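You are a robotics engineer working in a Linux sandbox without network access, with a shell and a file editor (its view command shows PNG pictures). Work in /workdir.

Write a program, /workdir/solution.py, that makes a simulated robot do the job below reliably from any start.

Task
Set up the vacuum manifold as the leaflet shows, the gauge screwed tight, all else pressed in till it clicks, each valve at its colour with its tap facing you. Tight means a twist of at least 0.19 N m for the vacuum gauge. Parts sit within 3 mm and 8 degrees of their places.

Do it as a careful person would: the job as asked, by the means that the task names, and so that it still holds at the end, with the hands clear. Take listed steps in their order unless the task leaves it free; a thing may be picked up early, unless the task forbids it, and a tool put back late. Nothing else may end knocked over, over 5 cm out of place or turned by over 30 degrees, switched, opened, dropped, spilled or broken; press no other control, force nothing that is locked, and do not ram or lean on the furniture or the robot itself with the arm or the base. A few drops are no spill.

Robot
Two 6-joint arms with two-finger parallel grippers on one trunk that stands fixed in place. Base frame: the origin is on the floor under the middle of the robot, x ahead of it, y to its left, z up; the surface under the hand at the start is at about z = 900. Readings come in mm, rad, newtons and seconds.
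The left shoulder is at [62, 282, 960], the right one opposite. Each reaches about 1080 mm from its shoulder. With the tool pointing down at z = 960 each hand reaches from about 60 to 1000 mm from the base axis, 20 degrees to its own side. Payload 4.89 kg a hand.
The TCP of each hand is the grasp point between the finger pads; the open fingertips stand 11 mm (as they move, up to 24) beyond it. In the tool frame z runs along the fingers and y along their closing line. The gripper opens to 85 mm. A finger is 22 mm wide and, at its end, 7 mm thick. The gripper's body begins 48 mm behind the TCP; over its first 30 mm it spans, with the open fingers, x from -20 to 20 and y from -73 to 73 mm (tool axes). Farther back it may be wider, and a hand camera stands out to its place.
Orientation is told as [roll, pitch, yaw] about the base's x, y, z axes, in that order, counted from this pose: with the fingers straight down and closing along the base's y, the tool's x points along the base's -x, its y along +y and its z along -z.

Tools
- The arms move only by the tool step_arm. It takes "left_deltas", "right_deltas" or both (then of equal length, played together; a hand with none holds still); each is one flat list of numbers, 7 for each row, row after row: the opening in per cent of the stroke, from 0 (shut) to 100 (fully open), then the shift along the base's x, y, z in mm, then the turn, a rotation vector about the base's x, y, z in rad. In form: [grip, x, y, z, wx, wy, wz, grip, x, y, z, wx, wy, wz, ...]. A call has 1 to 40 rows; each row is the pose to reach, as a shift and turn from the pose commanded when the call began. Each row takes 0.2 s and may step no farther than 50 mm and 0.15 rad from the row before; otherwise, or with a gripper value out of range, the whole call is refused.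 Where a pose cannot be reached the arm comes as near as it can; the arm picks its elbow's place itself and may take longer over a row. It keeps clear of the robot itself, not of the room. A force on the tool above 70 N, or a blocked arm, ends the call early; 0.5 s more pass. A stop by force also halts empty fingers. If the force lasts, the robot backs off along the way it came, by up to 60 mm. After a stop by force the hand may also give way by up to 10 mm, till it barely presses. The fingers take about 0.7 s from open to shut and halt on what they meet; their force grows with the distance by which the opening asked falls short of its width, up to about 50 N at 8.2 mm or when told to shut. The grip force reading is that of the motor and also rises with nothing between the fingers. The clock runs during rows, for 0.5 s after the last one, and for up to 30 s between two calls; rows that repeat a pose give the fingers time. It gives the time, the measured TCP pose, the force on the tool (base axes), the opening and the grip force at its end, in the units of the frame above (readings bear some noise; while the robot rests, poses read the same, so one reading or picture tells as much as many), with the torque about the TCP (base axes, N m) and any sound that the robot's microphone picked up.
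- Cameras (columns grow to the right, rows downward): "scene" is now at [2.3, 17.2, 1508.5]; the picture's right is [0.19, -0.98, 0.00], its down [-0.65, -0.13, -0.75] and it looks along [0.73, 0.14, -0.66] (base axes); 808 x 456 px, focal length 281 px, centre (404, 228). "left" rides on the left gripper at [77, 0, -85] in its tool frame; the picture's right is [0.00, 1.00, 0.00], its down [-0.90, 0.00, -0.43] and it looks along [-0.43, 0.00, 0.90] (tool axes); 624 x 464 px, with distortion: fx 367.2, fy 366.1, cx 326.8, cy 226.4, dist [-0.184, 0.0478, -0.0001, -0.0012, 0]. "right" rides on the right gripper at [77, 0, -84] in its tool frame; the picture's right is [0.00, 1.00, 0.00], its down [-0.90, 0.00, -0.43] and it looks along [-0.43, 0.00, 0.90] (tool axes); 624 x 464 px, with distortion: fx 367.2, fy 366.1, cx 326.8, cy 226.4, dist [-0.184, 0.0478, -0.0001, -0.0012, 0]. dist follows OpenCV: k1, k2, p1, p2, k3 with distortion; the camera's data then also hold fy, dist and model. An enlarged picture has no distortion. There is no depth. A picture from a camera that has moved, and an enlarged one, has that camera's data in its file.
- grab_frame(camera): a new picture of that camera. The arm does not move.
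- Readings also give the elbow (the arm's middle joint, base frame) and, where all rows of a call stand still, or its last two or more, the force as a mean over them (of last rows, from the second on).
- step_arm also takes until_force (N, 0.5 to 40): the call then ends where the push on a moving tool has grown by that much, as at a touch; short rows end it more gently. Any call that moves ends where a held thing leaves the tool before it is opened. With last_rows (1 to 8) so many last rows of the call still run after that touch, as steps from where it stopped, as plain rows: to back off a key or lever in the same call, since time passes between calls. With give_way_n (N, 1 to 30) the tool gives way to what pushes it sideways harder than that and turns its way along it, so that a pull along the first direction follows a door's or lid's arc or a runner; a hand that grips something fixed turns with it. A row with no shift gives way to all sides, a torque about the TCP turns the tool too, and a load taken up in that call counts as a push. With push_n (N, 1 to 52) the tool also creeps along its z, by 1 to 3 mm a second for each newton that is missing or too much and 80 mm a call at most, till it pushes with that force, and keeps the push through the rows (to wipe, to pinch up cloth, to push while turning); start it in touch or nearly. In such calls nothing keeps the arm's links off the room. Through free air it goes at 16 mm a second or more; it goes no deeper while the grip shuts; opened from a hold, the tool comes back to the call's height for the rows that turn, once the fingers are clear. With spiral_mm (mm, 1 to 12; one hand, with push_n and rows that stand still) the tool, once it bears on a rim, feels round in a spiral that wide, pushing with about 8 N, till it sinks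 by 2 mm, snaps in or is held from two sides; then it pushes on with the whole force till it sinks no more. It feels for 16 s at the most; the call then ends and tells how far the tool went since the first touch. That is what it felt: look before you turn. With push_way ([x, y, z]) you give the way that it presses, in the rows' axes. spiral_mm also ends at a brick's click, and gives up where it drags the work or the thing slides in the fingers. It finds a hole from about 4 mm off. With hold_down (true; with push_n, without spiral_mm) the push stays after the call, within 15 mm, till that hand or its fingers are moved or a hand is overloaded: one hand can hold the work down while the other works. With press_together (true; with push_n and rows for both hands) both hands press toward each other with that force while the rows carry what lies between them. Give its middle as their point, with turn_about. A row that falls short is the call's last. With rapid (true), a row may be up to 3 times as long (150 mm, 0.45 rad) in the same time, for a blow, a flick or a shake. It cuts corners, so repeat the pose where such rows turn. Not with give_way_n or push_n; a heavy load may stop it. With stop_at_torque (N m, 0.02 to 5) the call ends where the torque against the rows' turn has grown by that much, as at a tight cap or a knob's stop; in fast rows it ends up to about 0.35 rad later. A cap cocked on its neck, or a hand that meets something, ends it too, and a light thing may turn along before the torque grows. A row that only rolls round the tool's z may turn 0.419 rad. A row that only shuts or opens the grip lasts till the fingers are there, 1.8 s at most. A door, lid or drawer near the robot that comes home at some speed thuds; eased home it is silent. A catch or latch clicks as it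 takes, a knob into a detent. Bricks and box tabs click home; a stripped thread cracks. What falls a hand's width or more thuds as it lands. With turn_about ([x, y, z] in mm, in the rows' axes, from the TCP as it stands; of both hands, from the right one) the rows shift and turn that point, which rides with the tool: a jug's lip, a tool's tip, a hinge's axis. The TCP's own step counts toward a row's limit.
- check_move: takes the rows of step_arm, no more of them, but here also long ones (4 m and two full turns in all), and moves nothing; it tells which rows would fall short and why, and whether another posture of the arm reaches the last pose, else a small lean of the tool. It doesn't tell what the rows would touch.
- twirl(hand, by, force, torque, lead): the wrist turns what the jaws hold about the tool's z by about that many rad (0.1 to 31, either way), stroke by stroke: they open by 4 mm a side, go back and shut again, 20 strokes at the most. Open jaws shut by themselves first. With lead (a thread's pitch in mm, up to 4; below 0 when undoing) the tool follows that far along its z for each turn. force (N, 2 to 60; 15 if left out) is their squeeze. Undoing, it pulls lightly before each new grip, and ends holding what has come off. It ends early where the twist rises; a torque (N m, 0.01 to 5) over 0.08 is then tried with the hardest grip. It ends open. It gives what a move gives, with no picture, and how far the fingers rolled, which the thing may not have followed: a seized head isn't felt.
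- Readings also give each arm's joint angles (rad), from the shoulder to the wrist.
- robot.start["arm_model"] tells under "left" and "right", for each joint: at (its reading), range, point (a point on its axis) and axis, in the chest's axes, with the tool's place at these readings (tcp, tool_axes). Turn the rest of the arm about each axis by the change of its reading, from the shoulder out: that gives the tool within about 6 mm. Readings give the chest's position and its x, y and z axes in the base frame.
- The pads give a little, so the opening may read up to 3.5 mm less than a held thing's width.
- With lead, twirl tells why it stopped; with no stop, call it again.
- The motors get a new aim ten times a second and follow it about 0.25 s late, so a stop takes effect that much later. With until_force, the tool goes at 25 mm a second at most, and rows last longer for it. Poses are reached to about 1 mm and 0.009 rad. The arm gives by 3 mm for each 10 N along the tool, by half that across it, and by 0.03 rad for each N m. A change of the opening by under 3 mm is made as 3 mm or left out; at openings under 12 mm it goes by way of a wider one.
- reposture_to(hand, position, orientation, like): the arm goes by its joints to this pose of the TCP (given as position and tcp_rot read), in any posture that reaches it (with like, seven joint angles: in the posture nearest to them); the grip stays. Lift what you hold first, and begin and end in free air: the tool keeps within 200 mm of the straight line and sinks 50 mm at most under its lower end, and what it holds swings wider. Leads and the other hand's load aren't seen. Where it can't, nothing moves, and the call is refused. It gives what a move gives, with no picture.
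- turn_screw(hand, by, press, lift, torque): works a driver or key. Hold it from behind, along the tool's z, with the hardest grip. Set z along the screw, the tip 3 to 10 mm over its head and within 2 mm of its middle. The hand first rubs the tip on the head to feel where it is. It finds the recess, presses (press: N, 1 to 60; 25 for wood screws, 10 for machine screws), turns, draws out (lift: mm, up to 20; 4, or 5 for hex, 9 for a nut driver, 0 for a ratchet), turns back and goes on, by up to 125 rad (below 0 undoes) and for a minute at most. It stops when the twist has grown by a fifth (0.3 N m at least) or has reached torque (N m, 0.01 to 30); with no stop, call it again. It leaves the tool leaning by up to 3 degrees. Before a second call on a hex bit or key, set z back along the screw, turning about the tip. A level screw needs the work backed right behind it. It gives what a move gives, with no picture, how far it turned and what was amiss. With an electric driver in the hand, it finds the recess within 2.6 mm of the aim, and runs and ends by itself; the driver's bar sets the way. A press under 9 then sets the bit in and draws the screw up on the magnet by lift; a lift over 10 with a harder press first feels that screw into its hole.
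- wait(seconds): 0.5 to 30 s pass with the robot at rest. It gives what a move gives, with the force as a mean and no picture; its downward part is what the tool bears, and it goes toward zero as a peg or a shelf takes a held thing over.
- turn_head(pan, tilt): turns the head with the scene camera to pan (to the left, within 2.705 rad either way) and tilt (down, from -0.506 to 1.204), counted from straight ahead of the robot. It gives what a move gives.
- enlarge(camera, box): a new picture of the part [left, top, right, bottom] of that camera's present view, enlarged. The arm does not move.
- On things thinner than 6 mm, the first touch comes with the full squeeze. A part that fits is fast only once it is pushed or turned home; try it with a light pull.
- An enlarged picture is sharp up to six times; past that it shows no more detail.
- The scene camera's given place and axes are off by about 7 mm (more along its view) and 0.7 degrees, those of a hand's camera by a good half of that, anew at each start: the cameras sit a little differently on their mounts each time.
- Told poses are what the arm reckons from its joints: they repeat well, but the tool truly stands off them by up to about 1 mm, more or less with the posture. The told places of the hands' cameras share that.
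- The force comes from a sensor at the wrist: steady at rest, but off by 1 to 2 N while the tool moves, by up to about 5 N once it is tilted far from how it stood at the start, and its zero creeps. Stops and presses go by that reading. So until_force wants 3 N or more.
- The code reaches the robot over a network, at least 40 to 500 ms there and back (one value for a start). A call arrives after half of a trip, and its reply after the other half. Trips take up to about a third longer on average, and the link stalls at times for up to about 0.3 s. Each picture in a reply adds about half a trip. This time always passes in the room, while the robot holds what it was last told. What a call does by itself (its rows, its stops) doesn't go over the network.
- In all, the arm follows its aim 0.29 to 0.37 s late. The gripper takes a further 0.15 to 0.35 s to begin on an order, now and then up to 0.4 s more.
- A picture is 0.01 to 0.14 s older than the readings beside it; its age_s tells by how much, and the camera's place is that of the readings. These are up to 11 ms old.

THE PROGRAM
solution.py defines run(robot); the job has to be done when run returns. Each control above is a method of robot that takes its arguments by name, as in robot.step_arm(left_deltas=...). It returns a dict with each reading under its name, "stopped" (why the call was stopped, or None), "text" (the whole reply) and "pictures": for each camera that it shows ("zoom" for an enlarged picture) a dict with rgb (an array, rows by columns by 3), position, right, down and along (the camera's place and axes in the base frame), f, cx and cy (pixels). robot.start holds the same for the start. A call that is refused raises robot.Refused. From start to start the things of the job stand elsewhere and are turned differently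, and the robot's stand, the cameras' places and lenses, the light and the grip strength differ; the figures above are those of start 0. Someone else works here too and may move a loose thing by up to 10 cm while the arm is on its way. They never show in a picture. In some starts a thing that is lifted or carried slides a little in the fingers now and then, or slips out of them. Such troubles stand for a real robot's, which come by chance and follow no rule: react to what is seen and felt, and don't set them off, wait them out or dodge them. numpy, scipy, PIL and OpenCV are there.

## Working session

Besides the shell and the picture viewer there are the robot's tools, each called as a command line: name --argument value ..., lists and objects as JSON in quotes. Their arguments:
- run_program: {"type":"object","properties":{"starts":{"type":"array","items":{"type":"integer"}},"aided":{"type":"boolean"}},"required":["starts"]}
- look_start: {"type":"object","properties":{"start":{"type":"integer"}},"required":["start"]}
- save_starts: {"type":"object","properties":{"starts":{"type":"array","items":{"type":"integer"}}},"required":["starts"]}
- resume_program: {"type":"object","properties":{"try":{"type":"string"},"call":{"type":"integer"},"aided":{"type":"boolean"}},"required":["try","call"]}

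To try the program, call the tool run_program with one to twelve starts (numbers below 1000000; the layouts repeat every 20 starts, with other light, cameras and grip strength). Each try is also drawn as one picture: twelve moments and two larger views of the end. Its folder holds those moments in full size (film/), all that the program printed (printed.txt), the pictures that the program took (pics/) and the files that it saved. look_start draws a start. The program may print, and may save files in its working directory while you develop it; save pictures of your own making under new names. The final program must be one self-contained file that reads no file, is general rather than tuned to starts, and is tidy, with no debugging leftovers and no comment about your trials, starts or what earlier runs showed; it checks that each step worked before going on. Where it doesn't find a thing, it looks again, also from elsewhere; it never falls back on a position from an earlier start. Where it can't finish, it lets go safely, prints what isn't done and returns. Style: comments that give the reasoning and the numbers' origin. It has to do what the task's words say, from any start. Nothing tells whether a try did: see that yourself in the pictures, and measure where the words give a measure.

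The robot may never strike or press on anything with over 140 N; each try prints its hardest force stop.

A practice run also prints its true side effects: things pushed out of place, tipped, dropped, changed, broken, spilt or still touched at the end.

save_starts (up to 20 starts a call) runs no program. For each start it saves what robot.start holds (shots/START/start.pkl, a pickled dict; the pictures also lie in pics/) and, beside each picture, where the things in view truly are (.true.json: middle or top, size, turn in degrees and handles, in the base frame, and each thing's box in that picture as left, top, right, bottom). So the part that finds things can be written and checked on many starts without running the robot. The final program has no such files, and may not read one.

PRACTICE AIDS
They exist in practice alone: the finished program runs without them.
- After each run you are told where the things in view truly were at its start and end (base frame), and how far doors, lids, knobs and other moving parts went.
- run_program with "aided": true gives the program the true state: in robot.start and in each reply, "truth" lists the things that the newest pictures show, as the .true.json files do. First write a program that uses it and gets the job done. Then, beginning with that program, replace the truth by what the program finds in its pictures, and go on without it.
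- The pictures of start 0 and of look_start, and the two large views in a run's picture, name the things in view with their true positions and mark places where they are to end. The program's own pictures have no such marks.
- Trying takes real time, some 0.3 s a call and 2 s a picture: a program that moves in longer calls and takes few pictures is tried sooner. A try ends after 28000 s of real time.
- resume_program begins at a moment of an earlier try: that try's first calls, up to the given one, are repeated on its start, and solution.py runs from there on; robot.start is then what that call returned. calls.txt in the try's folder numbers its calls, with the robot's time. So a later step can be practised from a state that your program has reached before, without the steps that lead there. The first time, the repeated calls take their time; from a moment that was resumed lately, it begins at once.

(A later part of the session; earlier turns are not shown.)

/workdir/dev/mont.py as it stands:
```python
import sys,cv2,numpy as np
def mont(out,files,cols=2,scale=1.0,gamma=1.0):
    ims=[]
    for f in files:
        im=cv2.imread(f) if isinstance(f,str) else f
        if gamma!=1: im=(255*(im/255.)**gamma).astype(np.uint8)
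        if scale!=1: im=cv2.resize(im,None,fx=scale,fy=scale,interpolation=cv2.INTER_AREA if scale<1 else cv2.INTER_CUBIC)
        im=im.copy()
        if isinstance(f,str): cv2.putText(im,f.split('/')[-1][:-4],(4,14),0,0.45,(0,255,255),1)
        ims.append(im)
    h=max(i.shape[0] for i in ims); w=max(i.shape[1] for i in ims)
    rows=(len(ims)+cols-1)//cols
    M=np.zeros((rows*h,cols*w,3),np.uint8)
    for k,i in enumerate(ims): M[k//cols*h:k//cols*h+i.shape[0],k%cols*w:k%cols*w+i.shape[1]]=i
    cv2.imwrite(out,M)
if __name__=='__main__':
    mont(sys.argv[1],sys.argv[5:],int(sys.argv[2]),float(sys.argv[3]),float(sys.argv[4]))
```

```bash
cd /workdir && cat src/80_job.py dev/wrap.py dev/x5.py dev/ov.py dev/build.py
```

```text
# ---------------------------------------------------------------------------
# The job.
# ---------------------------------------------------------------------------
HOVER = 55  # how far back the hand stops for a last look
ATTEMPTS = 6


def pinches(place):
    """Grasps of a lying part by its lower end alone, with the camera on the side of its
    top: they leave the top free for the other hand."""
    return [g for g in grasps(place, [PINCH]) if g.tool[:3, 0] @ place[:3, 2] > 0.99]


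def from_above(part, place, line, lean=vec(0, 0, 0)):
    """The tool's pose for a grasp round a part's top, closing along a line."""
    z = rot(lean) @ -place[:3, 2]
    point = apply(place, (0, 0, part.length - part.bite / 2))
    return pose(axes_from(z, np.cross(line, z)), point - z * (fingertips(part.width) - part.bite / 2))


class Job(Scout):
    def pick(self, hand, part, place, ways, leeway=3.0):
        """Take a loose part by the best of the grasps that `ways` gives for its pose.
        A width within `leeway` of the planned one shows that it hasn't turned."""
        bench = self.bench
        for look in range(4):
            grasp = best_grasp(hand, bench, part, place, ways(place))
            if not grasp:
                raise Trouble(f"the {hand.side} hand can't get at the {part.name}")
            hover, hand.opening = back(grasp.tool, HOVER), grasp.opening
            change = inv(hand.aim) @ hover
            if look and norm(change[:3, 3]) < 20 and norm(rotvec(change[:3, :3])) < 0.3:
                break
            self.go(hand, hover)
            place = self.find_again(hand, part, place)
        else:
            raise Trouble(f"the {part.name} looks different each time")
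        hand.move(back(grasp.tool, HOVER - 10), stride=10)
        hand.approach(back(grasp.tool, 14))
        if hand.feel(grasp.tool):
            if norm(hand.aim[:3, 3] - grasp.tool[:3, 3]) > 2.5:
                hand.move(back(grasp.tool, HOVER), stride=10)
                raise Trouble(f"the fingers met something beside the {part.name}")
            hand.move(back(hand.aim, 1))
        hand.grip(0)
        if hand.width < EMPTY or abs(hand.width - grasp.width) > leeway:
            self.let_go(hand, grasp.opening - hand.width)
            raise Trouble(f"the fingers didn't shut on the {part.name} as they should")
        bench.forget(part, place)
        hand.part, hand.grasp = part, inv(hand.tool) @ place
        hand.move(up(hand.aim, 20), up(hand.aim, 60), stride=10)
        self.check_width(hand)

    def let_go(self, hand, by=9):
        """Open a little, and draw back along the fingers."""
        hand.grip(hand.width + by)
        hand.part = None
        hand.move(back(hand.aim, 15), back(hand.aim, HOVER), stride=15)

    def lay_down(self, hand):
        """Lay the held part on the free bench in front of the tray, midway between the
        arms, and turned so that the right wrist can pinch it."""
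        bench, part = self.bench, hand.part
        table = bench.floor - TRAY_FLOOR
        points = np.r_[finger_points(hand.width, hand.width + 9), apply(hand.grasp, part.hull)]
        for y, yaw in itertools.product((0, 80, -80), (0, 0.8, -0.8, 1.6, -1.6)):
            tool = turn(yaw * Z) @ hand.aim
            spot = vec(apply(bench.tray, (-225, 0, 0))[0], y, 0)
            tool = shift((spot - part.middle(tool @ hand.grasp)) * (1, 1, 0)) @ tool
            tool = up(tool, table - apply(tool, points)[:, 2].min())
            place = tool @ hand.grasp
            toward_top = heading(-place[:3, 2])
            if (hand.chain.reaches(tool) and clearance(bench.obstacles(ground=False), apply(tool, points)).min() > 20
                    and all(self.right.chain.reaches(upright(place[:3, 3], toward_top + d)) for d in (-0.3, 0, 0.3))):
                self.go(hand, up(tool, 25))
                hand.feel(up(tool, -1))
                self.let_go(hand)
                bench.note(part, place)
                return self.find_again(hand, part, place)
        raise Trouble(f"there is no free place for the {part.name}")

    def hand_over(self):
        """The right hand holds a part by its lower end; the left takes it round its top.
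        Both lean by 45 degrees, so that the wrists and cameras stay apart."""
        giver, taker, part = self.right, self.left, self.right.part
        meeting = vec(apply(self.bench.tray, (-130, 0, 0))[0], 0, self.bench.floor + 170)
        self.go(giver, pose(axes_from(vec(0, 1, -1), vec(0, 1, 1)), meeting))
        self.check_load(giver)
        place = giver.tool @ giver.grasp
        line = giver.tool[:3, 1]
        if part in VALVES.values():
            line = max((place[:3, :3] @ flat for flat in FLATS), key=lambda flat: flat @ line)
        tool = from_above(part, place, line)
        taker.opening = part.width + 12
        travel(taker, back(tool, 110), self.bench)
        taker.move(back(tool, 25), stride=20)
        if taker.feel(tool):
            taker.move(back(tool, HOVER), stride=15)
            raise Trouble(f"the left hand met the {part.name} too early")
        taker.grip(0)
        if abs(taker.width - part.width) > 2.5:
            self.let_go(taker, part.width + 12 - taker.width)
            raise Trouble(f"the left hand missed the {part.name}")
        taker.part, taker.grasp = part, inv(taker.tool) @ giver.tool @ giver.grasp
        self.let_go(giver, 22)

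    def fetch(self, part):
        """Get a valve or stopper into the left hand, held round its top."""
        bench = self.bench
        place = self.seek(part)[0]
        if place[2, 2] > 0.9:
            return self.pick(self.left, part, place, lambda T: [
                Grasp(0, from_above(part, T, T[:3, :3] @ line), part.width) for line in FLATS])
        pinch = best_grasp(self.right, bench, part, place, pinches(place))
        if not pinch or pinch.cost > 1:
            options = [(best_grasp(hand, bench, part, place, grasps(place, part.holds)), hand)
                       for hand in (self.left, self.right)]
            hand = min(options, key=lambda option: option[0].cost if option[0] else np.inf)[1]
            self.pick(hand, part, place, lambda T: grasps(T, part.holds), leeway=np.inf)
            place = self.lay_down(hand)
        self.pick(self.right, part, place, pinches)
        self.hand_over()

    def facing(self, hand, part, grasp, seat):
        """The seat (manifold frame), turned as the part is to sit on it, or None if the
        hand can't get there.  A valve's tap faces the robot; the other parts are round,
        and go in whichever way leaves the fingers room."""
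        bench, options = self.bench, []
        obstacles, points = bench.obstacles(), finger_points(part.width, part.width + 9)
        for yaw in [math.pi] if part in VALVES.values() else YAWS:
            tool = bench.manifold @ seat @ turn(yaw * Z) @ inv(grasp)
            room = clearance(obstacles, apply(tool, points)).min()
            if room > 1.5 and hand.chain.reaches(tool) and hand.chain.reaches(up(tool, TIP + 10)):
                options.append((min(room, 6) - angle(tool[:3, 0], hand.aim[:3, 0]), seat @ turn(yaw * Z)))
        return best_of(options)[1]

    def take_racked(self, part, seat):
        """Take the gauge or a column with the right hand, which alone reaches the rack.
        For the far ports its wrist has to lean back toward the shoulder, so it takes a
        column with the least lean that will do at the seat."""
        hand, places = self.right, self.seek(part)
        for lean in np.radians((0, -10, 10, -20, 20, -30, 30, -38, 38, -45, 45)):
            def ways(T):
                return [Grasp(0, from_above(part, T, line, lean * line), part.width) for line in FLATS]

            if self.facing(hand, part, inv(ways(np.eye(4))[0].tool), seat) is not None:
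                options = [(best_grasp(hand, self.bench, part, T, ways(T)), T) for T in places]
                cost, place = best_of((-grasp.cost, T) for grasp, T in options if grasp)
                if place is not None:
                    return self.pick(hand, part, place, ways)
        raise Trouble(f"the right hand can't bring the {part.name} to its place")

    def line_up(self, hand, seat):
        """Hold the part over its seat, and look at both.  Gives the turned seat and the
        tool's pose with the part home."""
        bench = self.bench
        self.check_width(hand)
        seat = self.facing(hand, hand.part, hand.grasp, seat)
        if seat is None:
            raise Trouble(f"the {hand.side} hand can't bring the {hand.part.name} to its place")
        self.go(hand, up(bench.manifold @ seat @ inv(hand.grasp), TIP + 10))
        self.check_load(hand)
        self.check_manifold(hand, apply(bench.manifold, seat[:3, 3]))
        return seat, bench.manifold @ seat @ inv(hand.grasp)

    def enter(self, hand, home, went_in):
        """Feel the tip into its hole.  The chamfer takes it from about 1.5 mm off; else
        it is tried round about, first along the line of sight, where the doubt is most."""
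        sight = heading((home @ hand.grasp)[:3, 3] - (home @ hand.mount)[:3, 3])
        rings = [(0, 0)] + [(1.5, a) for a in (180, 0, 90, 270)] + [(2.8, a) for a in range(0, 360, 60)]
        self.link.clicked = False
        for radius, degrees in rings:
            goal = shift(rot((sight + math.radians(degrees)) * Z) @ (radius * X)) @ home
            hand.move(up(goal, TIP + 3), stride=4)
            hand.feel(up(goal, -3), 6.0, 1.5)
            if went_in(hand, goal):
                return
            hand.move(up(goal, TIP + 3), stride=4)
            self.check_width(hand)
        raise Trouble(f"the {hand.part.name} didn't go into its hole")

    def press_home(self, hand, home):
        """Press till it clicks, and tell whether it did.  The arm gives way like a spring,
        about 1.8 N for each mm, so each step adds some 6 N; a push fit takes 45 N at most.
        A tip that hasn't sunk at all under half of that stands on the rim."""
        start, rest = hand.aim, hand.read("wrist_force")[2]
        for depth in np.arange(3.5, 45, 3.5):
            push, height = hand.read("wrist_force")[2] - rest, hand.tool[2, 3]
            on_rim = height > max(start[2, 3] - 0.8, home[2, 3] + TIP / 2)
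            if self.link.clicked or push > (22 if on_rim else 50):
                break
            if hand.play([up(start, 1.75 - depth), up(start, -depth)])["stopped"]:
                break
        hand.move(up(hand.aim, hand.tool[2, 3] - hand.aim[2, 3]), stride=5)
        return self.link.clicked

    def screw_tight(self, hand):
        """The thread has a pitch of 1 mm and takes about three turns.  0.25 N m is a
        third more than the job asks for, which covers the sensor's error."""
        for _ in range(6):
            reply = self.link.call("twirl", hand=hand.side, by=2 * math.pi, force=20, torque=0.25, lead=1.0)
            hand.aim, hand.opening, hand.part = hand.tool, hand.width, None
            if "twist" in (reply["stopped"] or ""):
                return hand.move(back(hand.aim, 15), back(hand.aim, HOVER), stride=15)
        raise Trouble("the gauge didn't come tight")

    def fit_part(self, name, part, seat):
        hand = self.right if part in RACKED_AT else self.left
        if hand.part is not part:
            if part in RACKED_AT:
                self.take_racked(part, seat)
            else:
                self.fetch(part)
        seat, home = self.line_up(hand, seat)
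        if part is GAUGE:
            # Its thread meets the boss's 4 mm above home; the rim is at 9 mm.
            self.enter(hand, home, lambda hand, goal: hand.aim[2, 3] - goal[2, 3] < 6.5)
            self.screw_tight(hand)
        else:
            self.enter(hand, home, self.press_home)
            self.let_go(hand)
        self.bench.fitted[name] = part, seat
        self.check_seat(hand, part, seat)

    def get_ready(self):
        self.find_tray()
        self.set_up(self.right)
        self.find_rack()
        self.set_up(self.left)
        self.find_leaflet()
        self.find_holder()

    def recover(self, keep):
        """Look at everything afresh, as it may have been moved, and lay down what the
        hands hold.  With `keep`, a part that is held round its top stays in the hand."""
        for hand in (self.left, self.right):
            hand.aim = hand.tool
            if hand.width < EMPTY:
                hand.part = None
        self.find_manifold(self.right if self.left.part else self.left)
        for hand in (self.left, self.right):
            if hand.part and not (keep and hand.grasp[2, 2] < -0.6):
                self.lay_down(hand)
        self.find_rack()
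        self.find_holder()

    def persist(self, name, part, seat):
        """Fit a part, trying again where a step goes wrong."""
        for attempt in range(ATTEMPTS):
            try:
                if attempt:
                    self.recover(keep=attempt % 2)
                if name not in self.bench.fitted:
                    self.fit_part(name, part, seat)
                return
            except Trouble as trouble:
                print(f"While fitting {name}: {trouble}.")
        raise Trouble(f"{name} couldn't be fitted")


def steps():
    """(name, part, seat) in the leaflet's order.  The columns go on from the far port,
    so that the leaning hand is always over valves that are still bare."""
    ports = list(enumerate(zip(PORT_COLOURS, PORTS), 1))
    yield "the gauge", GAUGE, shift(BOSS)
    yield from ((f"the stopper in port {n}", STOPPER, shift(p)) for n, (c, p) in ports if c == "black")
    yield from ((f"the valve in port {n}", VALVES[c], shift(p)) for n, (c, p) in ports if c != "black")
    yield from ((f"the column on valve {n}", COLUMN, up(shift(p), VALVES[c].length))
                for n, (c, p) in ports if c != "black")


def run(robot):
    job = Job(robot)
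    job.get_ready()
    for step in steps():
        job.persist(*step)
    job.park(job.left)
    job.park(job.right)
# ---- development wrapper (not part of the solution) ----
import pickle,time,traceback,sys
np.set_printoptions(precision=2,suppress=True,linewidth=200)
LOG=dict(views=[],fits=[]); N=[0]; DEPTH=[0]; JOB=[None]
def say(*a): print(f"{N[0]:3d} {JOB[0].link.readings['time_s']:6.1f}"+' '*DEPTH[0],*a,flush=True)
_call=Link.call
def call(self,name,**k):
    r=_call(self,name,**k); N[0]+=1
    if r.get('stopped') or 'heard' in r['text']:
        h='left' if 'left_deltas' in k or k.get('hand')=='left' else 'right'
        say('  .',name,h,(r.get('stopped') or '').replace('the force on the tool changed by as much as was asked','touch')[:75].replace('; the commanded pose is',''),[l for l in r['text'].split('\n') if 'heard' in l],r[h+'_position'],r[h+'_wrist_force'])
    return r
Link.call=call
_look=Hand.look
def look(self,at=None,span=None):
    v=_look(self,at,span); v.n=N[0]; LOG['views'].append(dict(n=v.n,side=self.side,tool=v.tool,camera=v.camera,white=v.white,width=self.width,truth=self.link.readings.get('truth'))); return v
Hand.look=look
def nameof(shapes):
    for k,p in [(p.name,p.shapes) for p in [*VALVES.values(),STOPPER,COLUMN,GAUGE]]+[('manifold',MANIFOLD),('tray',TRAY),('holder',HOLDER),('rack',RACK),('leaflet',LEAFLET)]:
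        if p is shapes or p[0] is shapes[0] and len(p)<len(shapes): return k
_refine=refine
def refine(view,shapes,guess,*a,**k):
    s,T=_refine(view,shapes,guess,*a,**k)
    who=sys._getframe(1).f_code.co_name
    LOG['fits'].append(dict(n=getattr(view,'n',0),name=nameof(shapes),score=s,T=T,guess=guess,who=who,camera=view.camera,screens=[(P,[dict(t=type(x).__name__,**x.__dict__) if isinstance(x,Block) else None for x in sh]) for P,sh in view.screens]))
    if who not in ('settle','racked','<genexpr>'):
        say('  fit',who,nameof(shapes),f'{s:.2f}',T[:3,3],'d',T[:3,3]-guess[:3,3],np.degrees(rotvec(T[:3,:3]@guess[:3,:3].T)).round(1))
    return s,T
def traced(cls,name,show=None):
    f=getattr(cls,name)
    def g(self,*a,**k):
        say(name,*[getattr(x,'side',getattr(x,'name',x if isinstance(x,(str,int)) else '')) for x in a]); DEPTH[0]+=1
        try: r=f(self,*a,**k)
        except Trouble as e:
            if not getattr(e,'said',0): say('!!',e); e.said=1
            raise
        finally: DEPTH[0]-=1
        if show: show(self,r,*a)
        return r
    setattr(cls,name,g)
def desc(p,T): return f"{p.name[:3]}{np.round(p.middle(T)).astype(int)}t{math.degrees(angle(T[:3,2],Z)):.0f}"
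for n_ in 'set_up find_rack find_holder seek pick lay_down hand_over fetch line_up find_manifold enter press_home screw_tight take_racked recover fit_part'.split():
    if hasattr(Job,n_): traced(Job,n_)
traced(Job,'find_leaflet',lambda s,r:say('  leaflet',None if s.bench.leaflet is None else (s.bench.leaflet[:3,3],round(math.degrees(heading(s.bench.leaflet[:3,0])),1))))
_spot=Bench.spot
def spot(self,view,part,pixel):
    s,T=_spot(self,view,part,pixel); s>0.33 and say('  spot',f'{s:.2f}',desc(part,T)); return s,T
Bench.spot=spot
_cal=Hand.calibrate
def cal(self,views,m):
    r=_cal(self,views,m); d=inv(MOUNT)@self.mount; say('  cal',f'{r[0]:.2f}',d[:3,3],np.degrees(rotvec(d[:3,:3])),r[1][:3,3]); return r
Hand.calibrate=cal
_bg=best_grasp
def best_grasp(hand,bench,part,place,c):
    t=time.process_time(); g=_bg(hand,bench,part,place,c)
    say('  grasp',hand.side,None if not g else f"c{g.cost:.2f} w{g.width} lean{math.degrees(angle(g.tool[:3,2],-Z)):.0f} yaw{math.degrees(heading(-g.tool[:3,0])):.0f} {g.tool[:3,3]}",f'{time.process_time()-t:.1f}s'); return g
_gr=Hand.grip
def gr(self,o):
    _gr(self,o); o==0 and say('  shut',self.side,self.width,self.read('gripper_force'),self.read('wrist_force'))
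Hand.grip=gr
_cl=Scout.check_load
def cl(self,hand):
    _cl(self,hand); say('  load',f'w{hand.width}',hand.grasp[:3,3],'axis',hand.grasp[:3,2],'tap',hand.grasp[:3,0])
Scout.check_load=cl
_fp=Job.fit_part
def fp(self,name,part,seat):
    dump(self,f's{N[0]}.pkl'); _fp(self,name,part,seat)
Job.fit_part=fp
_en=Job.enter
def en(self,hand,home,*a):
    say('  home',home[:3,3]); r=_en(self,hand,home,*a); say('  entered',hand.tool[:3,3]-home[:3,3],hand.read('wrist_force')); self._home=home; return r
Job.enter=en
PARTS={p.name:p for p in [*VALVES.values(),STOPPER,COLUMN,GAUGE]}
def dump(job,name='state.pkl'):
    b=job.bench
    pickle.dump(dict(start={k:(v if k!='pictures' else {c:dict(p,rgb=np.ones(p['rgb'].shape,np.uint8)*200 if 0 else p['rgb'][::1] if c!='scene' else None) for c,p in v.items()}) for k,v in job.link.start.items() if k!='truth'},n=N[0],bench={k:getattr(b,k) for k in 'tray manifold holder rack leaflet'.split()},loose=[(p.name,T) for p,T in b.loose],fitted={k:(p.name,T) for k,(p,T) in b.fitted.items()},
        hands={h.side:dict(mount=h.mount,white=h.white,aim=h.aim,opening=h.opening,part=h.part and h.part.name,grasp=h.grasp) for h in (job.left,job.right)}),open(name,'wb'))
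def restore(robot,path):
    d=pickle.load(open(path,'rb')); now=robot.start
    class R_:
        start=d['start']
        def __getattr__(s,k): return getattr(robot,k)
    job=Job(R_()); job.link.readings.update(now); JOB[0]=job; N[0]=d['n']; job.bench.__dict__.update(d['bench'])
    job.bench.loose=[(PARTS[n],T) for n,T in d['loose']]; job.bench.fitted={k:(PARTS[n],T) for k,(n,T) in d['fitted'].items()}
    for h in (job.left,job.right): h.__dict__.update(d['hands'][h.side]); h.part=PARTS.get(h.part)
    return job
_init=Scout.__init__
def init(self,robot): _init(self,robot); JOB[0]=self
Scout.__init__=init
_run=run
def main(robot): _run(robot)
def run(robot):
    out=sys.stdout; sys.stdout=open('log.txt','w')
    try: main(robot)
    except Exception: traceback.print_exc(file=sys.stdout)
    pickle.dump(LOG,open('dbg.pkl','wb')); sys.stdout.close(); sys.stdout=out
    L=open('log.txt').read().split('\n'); print('\n'.join([l[:120] for l in L if '!!' in l or 'Error' in l or 'Not done' in l][-6:])); print('cpu',round(time.process_time()))
def main(robot):
    j=Job(robot); h=j.right; b=j.bench; j.find_tray(); j.set_up(h); j.find_rack()
    spots=[(GAUGE,(-100,-250,95)),(COLUMN,(-230,-150,110)),(COLUMN,(90,-130,100)),(COLUMN,(0,-330,100))]
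    for part,p in spots:
        j.take_racked(part,shift(BOSS) if part is GAUGE else up(shift(PORTS[4]),32))
        j.go(h,shift(apply(b.tray,p)-(h.aim@h.grasp)[:3,3])@h.aim); h.grip(h.width+8); h.part=None
    h.grip(60); dump(j,'s1.pkl')
    for part,p in spots:
        j.face(h,apply(b.tray,(p[0],p[1],0)),330); v=j.look(h); say('wide',v.n)
        T=[t for t in j.link.readings['truth'] if 'gauge' in t['name'] or 'binding' in t['name']]
        t=min(T,key=lambda t:norm(vec(*t['centre'])[:2]-apply(b.tray,p)[:2])+1000*(t['tilt']<20)); say(t)
        v=j.look(h,vec(*t['centre']),130); say('close',v.n)
# python3 dev/ov.py RUN n1 n2 ... [raw]: pictures of a run with the fits drawn in -> v/a.png
exec(open('/workdir/dev/lib.py').read())
SH={p.name:p.shapes for p in [*VALVES.values(),STOPPER,COLUMN,GAUGE]}; SH.update(manifold=MANIFOLD,tray=TRAY,holder=HOLDER,rack=RACK,leaflet=LEAFLET)
def load(run):
    d=glob.glob(f'/workdir/runs/{run}*')[0]; return d,pickle.load(open(d+'/dbg.pkl','rb'))
def view_of(d,D,n):
    k=[e['n'] for e in D['views']].index(n); e=D['views'][k]; v=View(loadpic(sorted(glob.glob(f'{d}/pics/*_zoom.png'))[k-len(D['views'])]),e['camera'],e['white']); v.tool=e['tool']; v.screens=[(e['tool'],fingers(e['width']))]; v.e=e; return v
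def sheet(ims,cols=3,w=560):
    ims=[cv2.resize(i,(w,int(w*.735)),interpolation=cv2.INTER_AREA) for i in ims]; cols=min(cols,len(ims))
    while len(ims)%cols: ims.append(ims[0]*0)
    cv2.imwrite('/workdir/v/a.png',np.vstack([np.hstack(ims[i:i+cols]) for i in range(0,len(ims),cols)]))
if __name__=='__main__' and len(sys.argv)>1:
    ims=[]; raw='raw' in sys.argv
    for a in sys.argv[1:]:
        if a=='raw': continue
        if not a.isdigit() or len(a)==3 and a[0]=='0': d,D=load(a); continue
        n=int(a); v=view_of(d,D,n); best={}
        for f in D['fits']:
            if f['n']==n and f['name'] and f['score']>best.get(f['name'],{'score':0})['score']: best[f['name']]=f
        ims.append(label(draw(v,[] if raw else [(SH[k],inv(f['camera'])@f['T']) for k,f in best.items()],gap=1.0 if v.f>600 else 3),f"{n} "+' '.join(f"{k[:3]}{f['score']:.2f}" for k,f in best.items())))
    sheet(ims,3 if len(ims)!=4 else 2,560 if len(ims)>4 else 640)
PARTS={p.name:p for p in [*VALVES.values(),STOPPER,COLUMN,GAUGE]}
def bench_of(path):
    d=pickle.load(open(path,'rb')); b=Bench(); b.__dict__.update(d['bench']); b.loose=[(PARTS[n],T) for n,T in d['loose']]; b.fitted={k:(PARTS[n],T) for k,(n,T) in d['fitted'].items()}; return b
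def desc(p,T): return f"{p.name[:3]}{np.round(p.middle(T)).astype(int)}t{math.degrees(angle(T[:3,2],Z)):.0f}h{math.degrees(heading(T[:3,2])):.0f}"
import glob,sys
# python3 dev/build.py [extra files]: src/*.py (+ extras) -> solution.py
parts=[open(f).read().strip('\n') for f in sorted(glob.glob('/workdir/src/*.py'))+sys.argv[1:]]
open('/workdir/solution.py','w').write('\n\n\n'.join(parts)+'\n')
```

```bash
cd /workdir && cat dev/lib.py; ls runs | tail -12; for d in runs/020*; do echo $d; tail -25 $d/log.txt | cut -c1-200; done
```

```text
import glob,pickle,sys,json,time
sys.path.insert(0,'/workdir/dev')
from mont import mont
for _f in sorted(glob.glob('/workdir/src/*.py')): exec(compile(open(_f).read(),_f,'exec'))
np.set_printoptions(precision=2,suppress=True,linewidth=160)
def told(pic): return pose(Rotation.from_matrix(np.stack([pic['right'],pic['down'],pic['along']],1)).as_matrix(),pic['position'])
def loadpic(path):
    p=json.load(open(path[:-4]+'.json')); p={k:(np.array(v) if isinstance(v,list) else v) for k,v in p.items()}; p['rgb']=cv2.imread(path)[...,::-1].copy(); return p
def draw(view,items,gamma=0.7,gap=0.6):
    im=(255*(np.clip(view.rgb[...,::-1],0,255)/255)**gamma).astype(np.uint8).copy()
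    for shapes,place in items:
        P,_=outline(shapes,inv(place)[:3,3],gap); L=apply(place,P)
        if len(P)==0: continue
        for u in view.pixels(L[view.shows(L)]): cv2.circle(im,(int(u[0]*16),int(u[1]*16)),12,(255,0,255),-1,cv2.LINE_AA,4)
    return im
def geofit(make,g0,viewsets,reaches=(1.5,1,.6,.4,.3,.3),gap=0.8,sig=None):
    """joint fit of geometry g and a free pose per (view,place)"""
    g=np.array(g0,float); places=[p.copy() for _,p in viewsets]; n=len(g)
    for reach in reaches:
        rows=[];rhs=[];N=n+6*len(places)
        for k,(v,_) in enumerate(viewsets):
            pl=places[k]; sh=make(g); m=match_edges(v,sh,pl,reach,gap)
            if not m: continue
            P,nr,fo,st,sc=m; e=((v.pixels(apply(pl,P))-fo)*nr).sum(1)*sc
            J=np.zeros((len(P),N)); eye=inv(pl)[:3,3]
            from scipy.spatial import cKDTree
            A,At=join([s.edges(eye,gap) for s in sh]); idx=cKDTree(np.c_[A]).query(P)[1]
            for i in range(n):
                for d in(1e-3,-1e-3):
                    B,_=join([s.edges(eye,gap) for s in make(g+d*np.eye(n)[i])])
                    if len(B)==len(A): J[:,i]=(((v.pixels(apply(pl,B[idx]))-fo)*nr).sum(1)*sc-e)/d; break
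            for i in range(6): J[:,n+6*k+i]=(((v.pixels(apply(pl@step6(1e-4*np.eye(6)[i]),P))-fo)*nr).sum(1)*sc-e)/1e-4
            w=np.sqrt(st)/(1+(e/max(.3*reach,.6*sc))**2)/(.05+.5*sc)
            rows.append(J*w[:,None]); rhs.append(-e*w)
        J=np.vstack(rows+[np.diag(np.r_[1/np.array(sig if sig is not None else [1.]*n),np.tile([.3,.3,.3,5,5,5],len(places))])]); r=np.concatenate(rhs+[np.zeros(N)])
        d=np.linalg.lstsq(J,r,rcond=None)[0]; g+=d[:n]
        places=[p@step6(d[n+6*k:n+6*k+6]) for k,p in enumerate(places)]
    return g,places
import os
def logs(pattern='runs/01[012]_start*'):
    for d in sorted(glob.glob('/workdir/'+pattern),key=lambda s:int(s.split('start')[1])):
        if os.path.exists(d+'/log.pkl'): yield int(d.split('start')[1]),pickle.load(open(d+'/log.pkl','rb'))
def bgr(p): return np.ascontiguousarray(p['rgb'][...,::-1]).astype(np.uint8)
def label(im,t): im=im.copy(); cv2.putText(im,str(t),(4,22),0,0.8,(0,255,255),2); return im
def calib(L,h):
    E=[e for e in L if e['tag']=='pads' and e['h']==h]; V=[View(e['pic'],MOUNT,1) for e in E]
    best=search(V[0],pads(E[0]['w']),[np.eye(4)],grid((10,10,14),0.8),0.8)[0]
    M0=inv(best[1])@MOUNT
    x,a=fit([(v,pads(e['w']),lambda x:inv(M0@step6(x))) for v,e in zip(V,E)],np.zeros(6),lambda x:x/np.r_[[3]*3,[.005]*3],(1.5,1,.7,.5,.4,.4),gap=.7)
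    return M0@step6(x),a,best[0]
def geofit2(make,g0,viewsets,sig,psig,reaches=(2,1.5,1.2,1,.8,.6,.5,.4,.4),gap=0.7):
    """like geofit, with poses anchored to their start"""
    from scipy.spatial import cKDTree
    g=np.array(g0,float); n=len(g); xs=np.zeros((len(viewsets),6))
    for reach in reaches:
        rows=[];rhs=[];N=n+xs.size
        for k,(v,p0) in enumerate(viewsets):
            pl=p0@step6(xs[k]); sh=make(g); m=match_edges(v,sh,pl,reach,gap)
            if not m: continue
            P,nr,fo,st,sc=m; e=((v.pixels(apply(pl,P))-fo)*nr).sum(1)*sc
            J=np.zeros((len(P),N)); eye=inv(pl)[:3,3]
            A,At=join([s.edges(eye,gap) for s in sh]); idx=cKDTree(A).query(P)[1]
            for i in range(n):
                for d in(1e-3,-1e-3):
                    B,_=join([s.edges(eye,gap) for s in make(g+d*np.eye(n)[i])])
                    if len(B)==len(A): J[:,i]=(((v.pixels(apply(pl,B[idx]))-fo)*nr).sum(1)*sc-e)/d; break
            for i in range(6): J[:,n+6*k+i]=(((v.pixels(apply(p0@step6(xs[k]+1e-4*np.eye(6)[i]),P))-fo)*nr).sum(1)*sc-e)/1e-4
            w=np.sqrt(st)/(1+(e/max(.3*reach,.6*sc))**2)/(.5+.5*sc)
            rows.append(J*w[:,None]); rhs.append(-e*w)
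        S=np.r_[1/np.array(sig),np.tile(1/np.array(psig),len(xs))]
        d=np.linalg.lstsq(np.vstack(rows+[np.diag(S)]),np.concatenate(rhs+[-S*np.r_[g-g0,xs.ravel()]]),rcond=None)[0]; g+=d[:n]; xs+=d[n:].reshape(-1,6)
    return g,[p@step6(x) for (_,p),x in zip(viewsets,xs)]
012_start0
013_start0
014_start0
015_start0
016_start0
017_start0
018_start0
019_start40
019_start51
019_start53
020_start0
020_start11
runs/020_start0
 23   47.4    grasp right None 0.0s
 23   47.4    grasp right None 0.0s
 23   47.4    grasp right None 0.0s
 23   47.4    grasp right None 0.0s
 23   47.4    grasp right None 0.0s
 23   47.4    grasp right None 0.0s
 23   47.4    grasp right None 0.0s
 23   47.4    grasp right None 0.0s
 23   47.4    grasp right None 0.0s
 23   47.4    grasp right None 0.0s
 23   47.4    grasp right None 0.0s
 23   47.4  !! the right hand can't bring the column to its place
Traceback (most recent call last):
  File "solution.py", line 1799, in run
    try: main(robot)
         ~~~~^^^^^^^
  File "solution.py", line 1809, in main
    j.take_racked(part,shift(BOSS) if part is GAUGE else up(shift(PORTS[4]),32))
    ~~~~~~~~~~~~~^^^^^^^^^^^^^^^^^^^^^^^^^^^^^^^^^^^^^^^^^^^^^^^^^^^^^^^^^^^^^^^
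  File "solution.py", line 1738, in g
    try: r=f(self,*a,**k)
           ~^^^^^^^^^^^^^
  File "solution.py", line 1576, in take_racked
    raise Trouble(f"the right hand can't bring the {part.name} to its place")
<run_path>.Trouble: the right hand can't bring the column to its place
runs/020_start11
 23   38.9    grasp right None 0.0s
 23   38.9    grasp right None 0.0s
 23   38.9    grasp right None 0.0s
 23   38.9    grasp right None 0.0s
 23   38.9    grasp right None 0.0s
 23   38.9    grasp right None 0.0s
 23   38.9    grasp right None 0.0s
 23   38.9    grasp right None 0.0s
 23   38.9    grasp right None 0.0s
 23   38.9    grasp right None 0.0s
 23   38.9    grasp right None 0.0s
 23   38.9  !! the right hand can't bring the column to its place
Traceback (most recent call last):
  File "solution.py", line 1799, in run
    try: main(robot)
         ~~~~^^^^^^^
  File "solution.py", line 1809, in main
    j.take_racked(part,shift(BOSS) if part is GAUGE else up(shift(PORTS[4]),32))
    ~~~~~~~~~~~~~^^^^^^^^^^^^^^^^^^^^^^^^^^^^^^^^^^^^^^^^^^^^^^^^^^^^^^^^^^^^^^^
  File "solution.py", line 1738, in g
    try: r=f(self,*a,**k)
           ~^^^^^^^^^^^^^
  File "solution.py", line 1576, in take_racked
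    raise Trouble(f"the right hand can't bring the {part.name} to its place")
<run_path>.Trouble: the right hand can't bring the column to its place
```

View /workdir/start0/pics/000_scene.png

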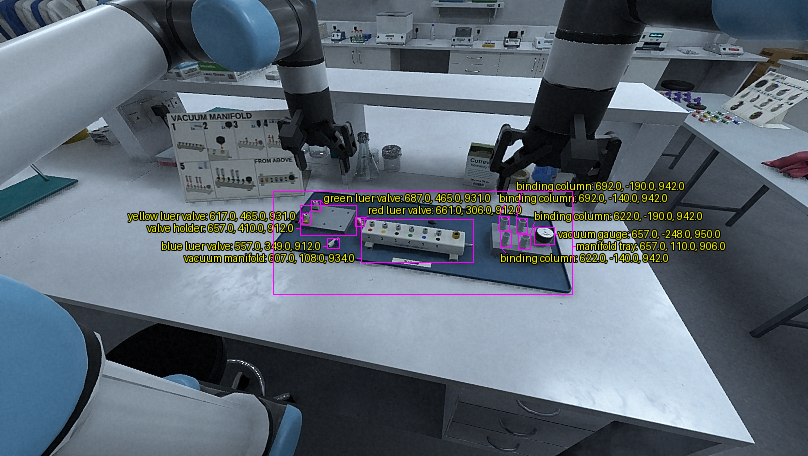

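```bash
cd /workdir && grep -n "!!\|left the tool\|thud" runs/019_start53/log.txt | cut -c1-220 | head -20; echo; n=$(grep -n "left the tool\|slipped" runs/019_start53/log.txt | head -1 | cut -d: -f1); sed -n "$((n-22)),$((n+30))p" runs/019_start53/log.txt | cut -c1-190
```

```text
70: 83  260.4      . step_arm right stopped in row 7 (right hand): the held thing left the tool; the commanded  [] [646.4, -7.7, 985.2] [-0.2, -0.1, 0.0]
71: 83  260.4    !! the right arm was stopped: stopped in row 7 (right hand): the held thing left the tool; the commanded pose is now the measured one
72:While fitting the stopper in port 3: the right arm was stopped: stopped in row 7 (right hand): the held thing left the tool; the commanded pose is now the measured one.
102:127  337.1    !! the right hand can't get at the stopper
124:151  371.0    !! the stopper isn't where it was
350:456  994.7   !! the column doesn't sit as it should in the right hand
357:466 1012.3   !! the manifold wasn't found
364:475 1024.8   !! the manifold wasn't found
371:484 1037.2   !! the manifold wasn't found
378:493 1049.9   !! the manifold wasn't found
385:502 1062.5   !! the manifold wasn't found

 53   88.2  screw_tight right
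 56  196.0     . twirl right the twist at the wrist rose to the torque asked for [] [808.5, -3.9, 1008.5] [0.4, -0.5, -0.1]
 58  198.1    fit check_manifold None 0.82 [812.61 145.34 962.98] d [ 2.02 -0.8   0.04] [ 0.1  0.  -1. ]
 59  198.1    fit check_seat gauge 0.72 [809.87  -3.84 963.71] d [-0.3  -0.2   1.22] [-0.1  0.1  0. ]
 59  198.1 fit_part the stopper in port 3 stopper 
 59  198.1  fetch stopper
 59  198.1   seek stopper
 59  198.1     grasp right None 0.1s
 59  198.1     grasp left c0.32 w13.8 lean0 yaw-25 [736.72 435.65 929.81] 0.1s
 59  198.1     grasp right None 5.3s
 59  198.1   pick left stopper  
 59  198.1      grasp left c0.32 w13.8 lean0 yaw-25 [736.72 435.65 929.81] 0.1s
 63  214.0      spot 0.66 sto[738 437 911]t89
 63  214.0      grasp left c0.02 w13.8 lean0 yaw-25 [734.46 438.29 930.01] 0.1s
 67  222.8      shut left 13.7 42.6 [ 0.1  0.  -0.2]
 68  225.2   lay_down left
 74  239.7      spot 0.68 sto[632  -1 907]t88
 74  239.7   pick right stopper  
 74  239.7      grasp right c0.64 w5.6 lean0 yaw-24 [647.4   -7.57 925.63] 0.0s
 78  249.9      spot 0.68 sto[631  -1 907]t89
 78  249.9      grasp right c0.60 w5.6 lean0 yaw-24 [646.27  -7.74 925.54] 0.0s
 82  258.6      shut right 5.5 40.8 [ 0.8 -0.2  0.4]
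 83  260.4      . step_arm right stopped in row 7 (right hand): the held thing left the tool; the commanded  [] [646.4, -7.7, 985.2] [-0.2, -0.1, 0.0]
 83  260.4    !! the right arm was stopped: stopped in row 7 (right hand): the held thing left the tool; the commanded pose is now the measured one
While fitting the stopper in port 3: the right arm was stopped: stopped in row 7 (right hand): the held thing left the tool; the commanded pose is now the measured one.
 83  260.4 recover
 83  260.4  find_manifold left
 87  267.9     fit locate manifold 0.47 [813.39 145.3  963.27] d [-0.14  0.19  1.01] [-0.  0. -0.]
 87  267.9  find_rack
 91  276.1     fit locate rack 0.84 [ 857.64 -188.92  903.2 ] d [ 0.18 -0.12 -0.5 ] [-0.   0.1  0. ]
 91  276.1  find_holder
 95  284.3     fit locate holder 0.86 [857.33 411.19 903.78] d [ 0.22 -0.18 -0.52] [0.1 0.4 0.1]
 96  284.3     spot 0.70 blu[823 411 931]t1
 97  284.3     spot 0.38 sto[970 203 911]t88
 99  284.3     spot 0.74 yel[835 513 915]t70
102  284.3 fit_part the stopper in port 3 stopper 
102  284.3  fetch stopper
102  284.3   seek stopper
109  293.7      spot 0.56 sto[970 202 911]t90
110  293.7      spot 0.75 red[978 399 912]t92
110  293.7      spot 0.34 sto[962 384 915]t111
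113  293.7     grasp right None 0.0s
113  293.7     grasp left c1.52 w13.8 lean15 yaw-57 [964.54 209.79 932.31] 0.3s
113  293.7     grasp right None 4.5s
113  293.7   pick left stopper  
113  293.7      grasp left c1.52 w13.8 lean15 yaw-57 [964.54 209.79 932.31] 0.3s
116  312.2      spot 0.67 sto[970 202 911]t88
116  312.2      grasp left c1.42 w13.8 lean15 yaw-57 [965.44 209.87 932.51] 0.3s
120  320.5      shut left 13.7 43.1 [-0.3 -0.4  1.1]
121  322.9   lay_down left
127  337.1      spot 0.61 sto[660  -7 907]t89
127  337.1      spot 0.49 sto[629   4 905]t4
127  337.1   pick right stopper  
```

```bash
cd /workdir && grep -n "press_home\|entered\|heard\|check_seat" runs/019_start51/log.txt | cut -c1-200 | head -60
```

```text
44: 50   79.1    entered [-0.79 -0.49  4.65] [ 0.  -0.1  0.1]
48: 56  184.8    fit check_seat gauge 0.75 [709.95 -54.75 964.34] d [-0.09 -0.12  0.83] [-0.1  0.6  0.1]
78: 95  279.6   press_home left 
79:100  284.9      . step_arm left  ['heard: snap'] [711.7, 113.4, 995.3] [-5.3, 5.0, 31.2]
80:101  286.8    entered [0.35 0.48 1.06] [-1.5  3.2  0.6]
82:105  290.1    fit check_seat stopper 0.68 [711.66 114.19 964.79] d [-0.01  0.41  1.18] [-0.4  0.1 -0.2]
112:145  385.4   press_home left 
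113:150  390.7      . step_arm left  ['heard: snap'] [710.7, -6.2, 995.1] [-3.9, 5.3, 29.6]
114:151  392.6    entered [-0.01  0.83  0.83] [-1.4  3.4  2.2]
116:155  396.1    fit check_seat stopper 0.65 [710.96  -6.08 963.83] d [-0.04  0.27  0.37] [-0.1  0.1  0. ]
147:194  486.9   press_home left 
148:199  492.2      . step_arm left  ['heard: snap'] [712.4, 193.4, 1006.8] [-3.0, 3.3, 20.0]
149:200  493.7    entered [ 0.25 -0.42  0.5 ] [0.1 2.2 0.2]
151:204  497.1    fit check_seat red valve 0.68 [712.36 193.53 963.87] d [-0.01  0.11  0.46] [0.5 0.2 0.1]
168:217  531.4   press_home left 
169:221  535.6      . step_arm left  ['heard: snap'] [711.9, 153.0, 1006.7] [-1.6, 0.7, 13.2]
170:222  537.1    entered [-0.02 -0.55 -0.34] [ 0.4 -0.3 -2.3]
172:226  540.4    fit check_seat yellow valve 0.66 [712.06 153.5  963.51] d [-0.04  0.41  0.64] [-0.   0.3 -0.8]
204:268  648.0   press_home left 
205:272  652.2      . step_arm left  ['heard: snap'] [711.4, 73.9, 1009.1] [-2.1, 0.0, 17.0]
206:273  653.7    entered [ 0.07 -0.15  1.02] [ 0.5 -0.5  0.7]
208:277  656.8    fit check_seat green valve 0.73 [711.38  74.29 965.25] d [-0.03 -0.02  0.93] [0.2 0.3 0.9]
224:290  685.3   press_home left 
225:294  689.5      . step_arm left  ['heard: snap'] [711.5, 34.3, 1007.4] [-1.2, 1.3, 12.7]
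226:295  691.0    entered [ 0.06  0.38 -0.07] [ 0.5 -0.2  0.4]
228:299  694.5    fit check_seat blue valve 0.72 [711.27  34.2  963.78] d [ 0.08 -0.09  0.41] [ 0.2 -0.1 -0.7]
248:313  721.7   press_home right 
249:317  726.0      . step_arm right  ['heard: snap'] [707.4, 193.9, 1058.5] [-2.9, -0.7, 7.7]
250:318  727.5    entered [-1.27  0.07  1.26] [-2.  -0.7 -0.1]
252:322  730.8    fit check_seat column 0.37 [711.75 193.13 996.58] d [-0.22 -0.36  1.34] [-0.3 -1.1  0. ]
271:334  752.1   press_home right 
272:336  754.2      . step_arm right  ['heard: snap'] [709.1, 152.1, 1059.1] [-1.4, -0.5, 10.0]
273:337  755.7    entered [-0.71 -0.66  1.26] [0.3 0.4 0. ]
275:341  759.0    fit check_seat column 0.62 [711.31 154.29 996.36] d [-0.62  0.33  1.41] [ 0.6 -0.1 -0.3]
292:354  781.4     . step_arm right stopped in row 10 (right hand): touch; the commanded pose now lies on the r ['heard: snap'] [711.8, 74.0, 1060.2] [0.3, -1.0, -2.4]
293:354  781.4   press_home right 
294:355  782.4    entered [ 0.23 -0.31  2.43] [ 0.5 -1.2 -3.6]
296:359  785.7    fit check_seat column 0.59 [710.4   73.92 998.11] d [-0.24  0.09  2.91] [ 0.2  0.5 -0. ]
313:372  807.6   press_home right 
315:380  817.7   press_home right 
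316:384  822.0      . step_arm right  ['heard: snap'] [710.6, 33.0, 1060.1] [-1.9, -1.7, 11.4]
317:385  823.4    entered [-1.09 -2.02  1.91] [-0.5 -1.3 -0.5]
319:389  826.7    fit check_seat column 0.63 [710.54  34.68 997.01] d [-0.31  0.2   1.84] [0.5 0.7 0.2]
```

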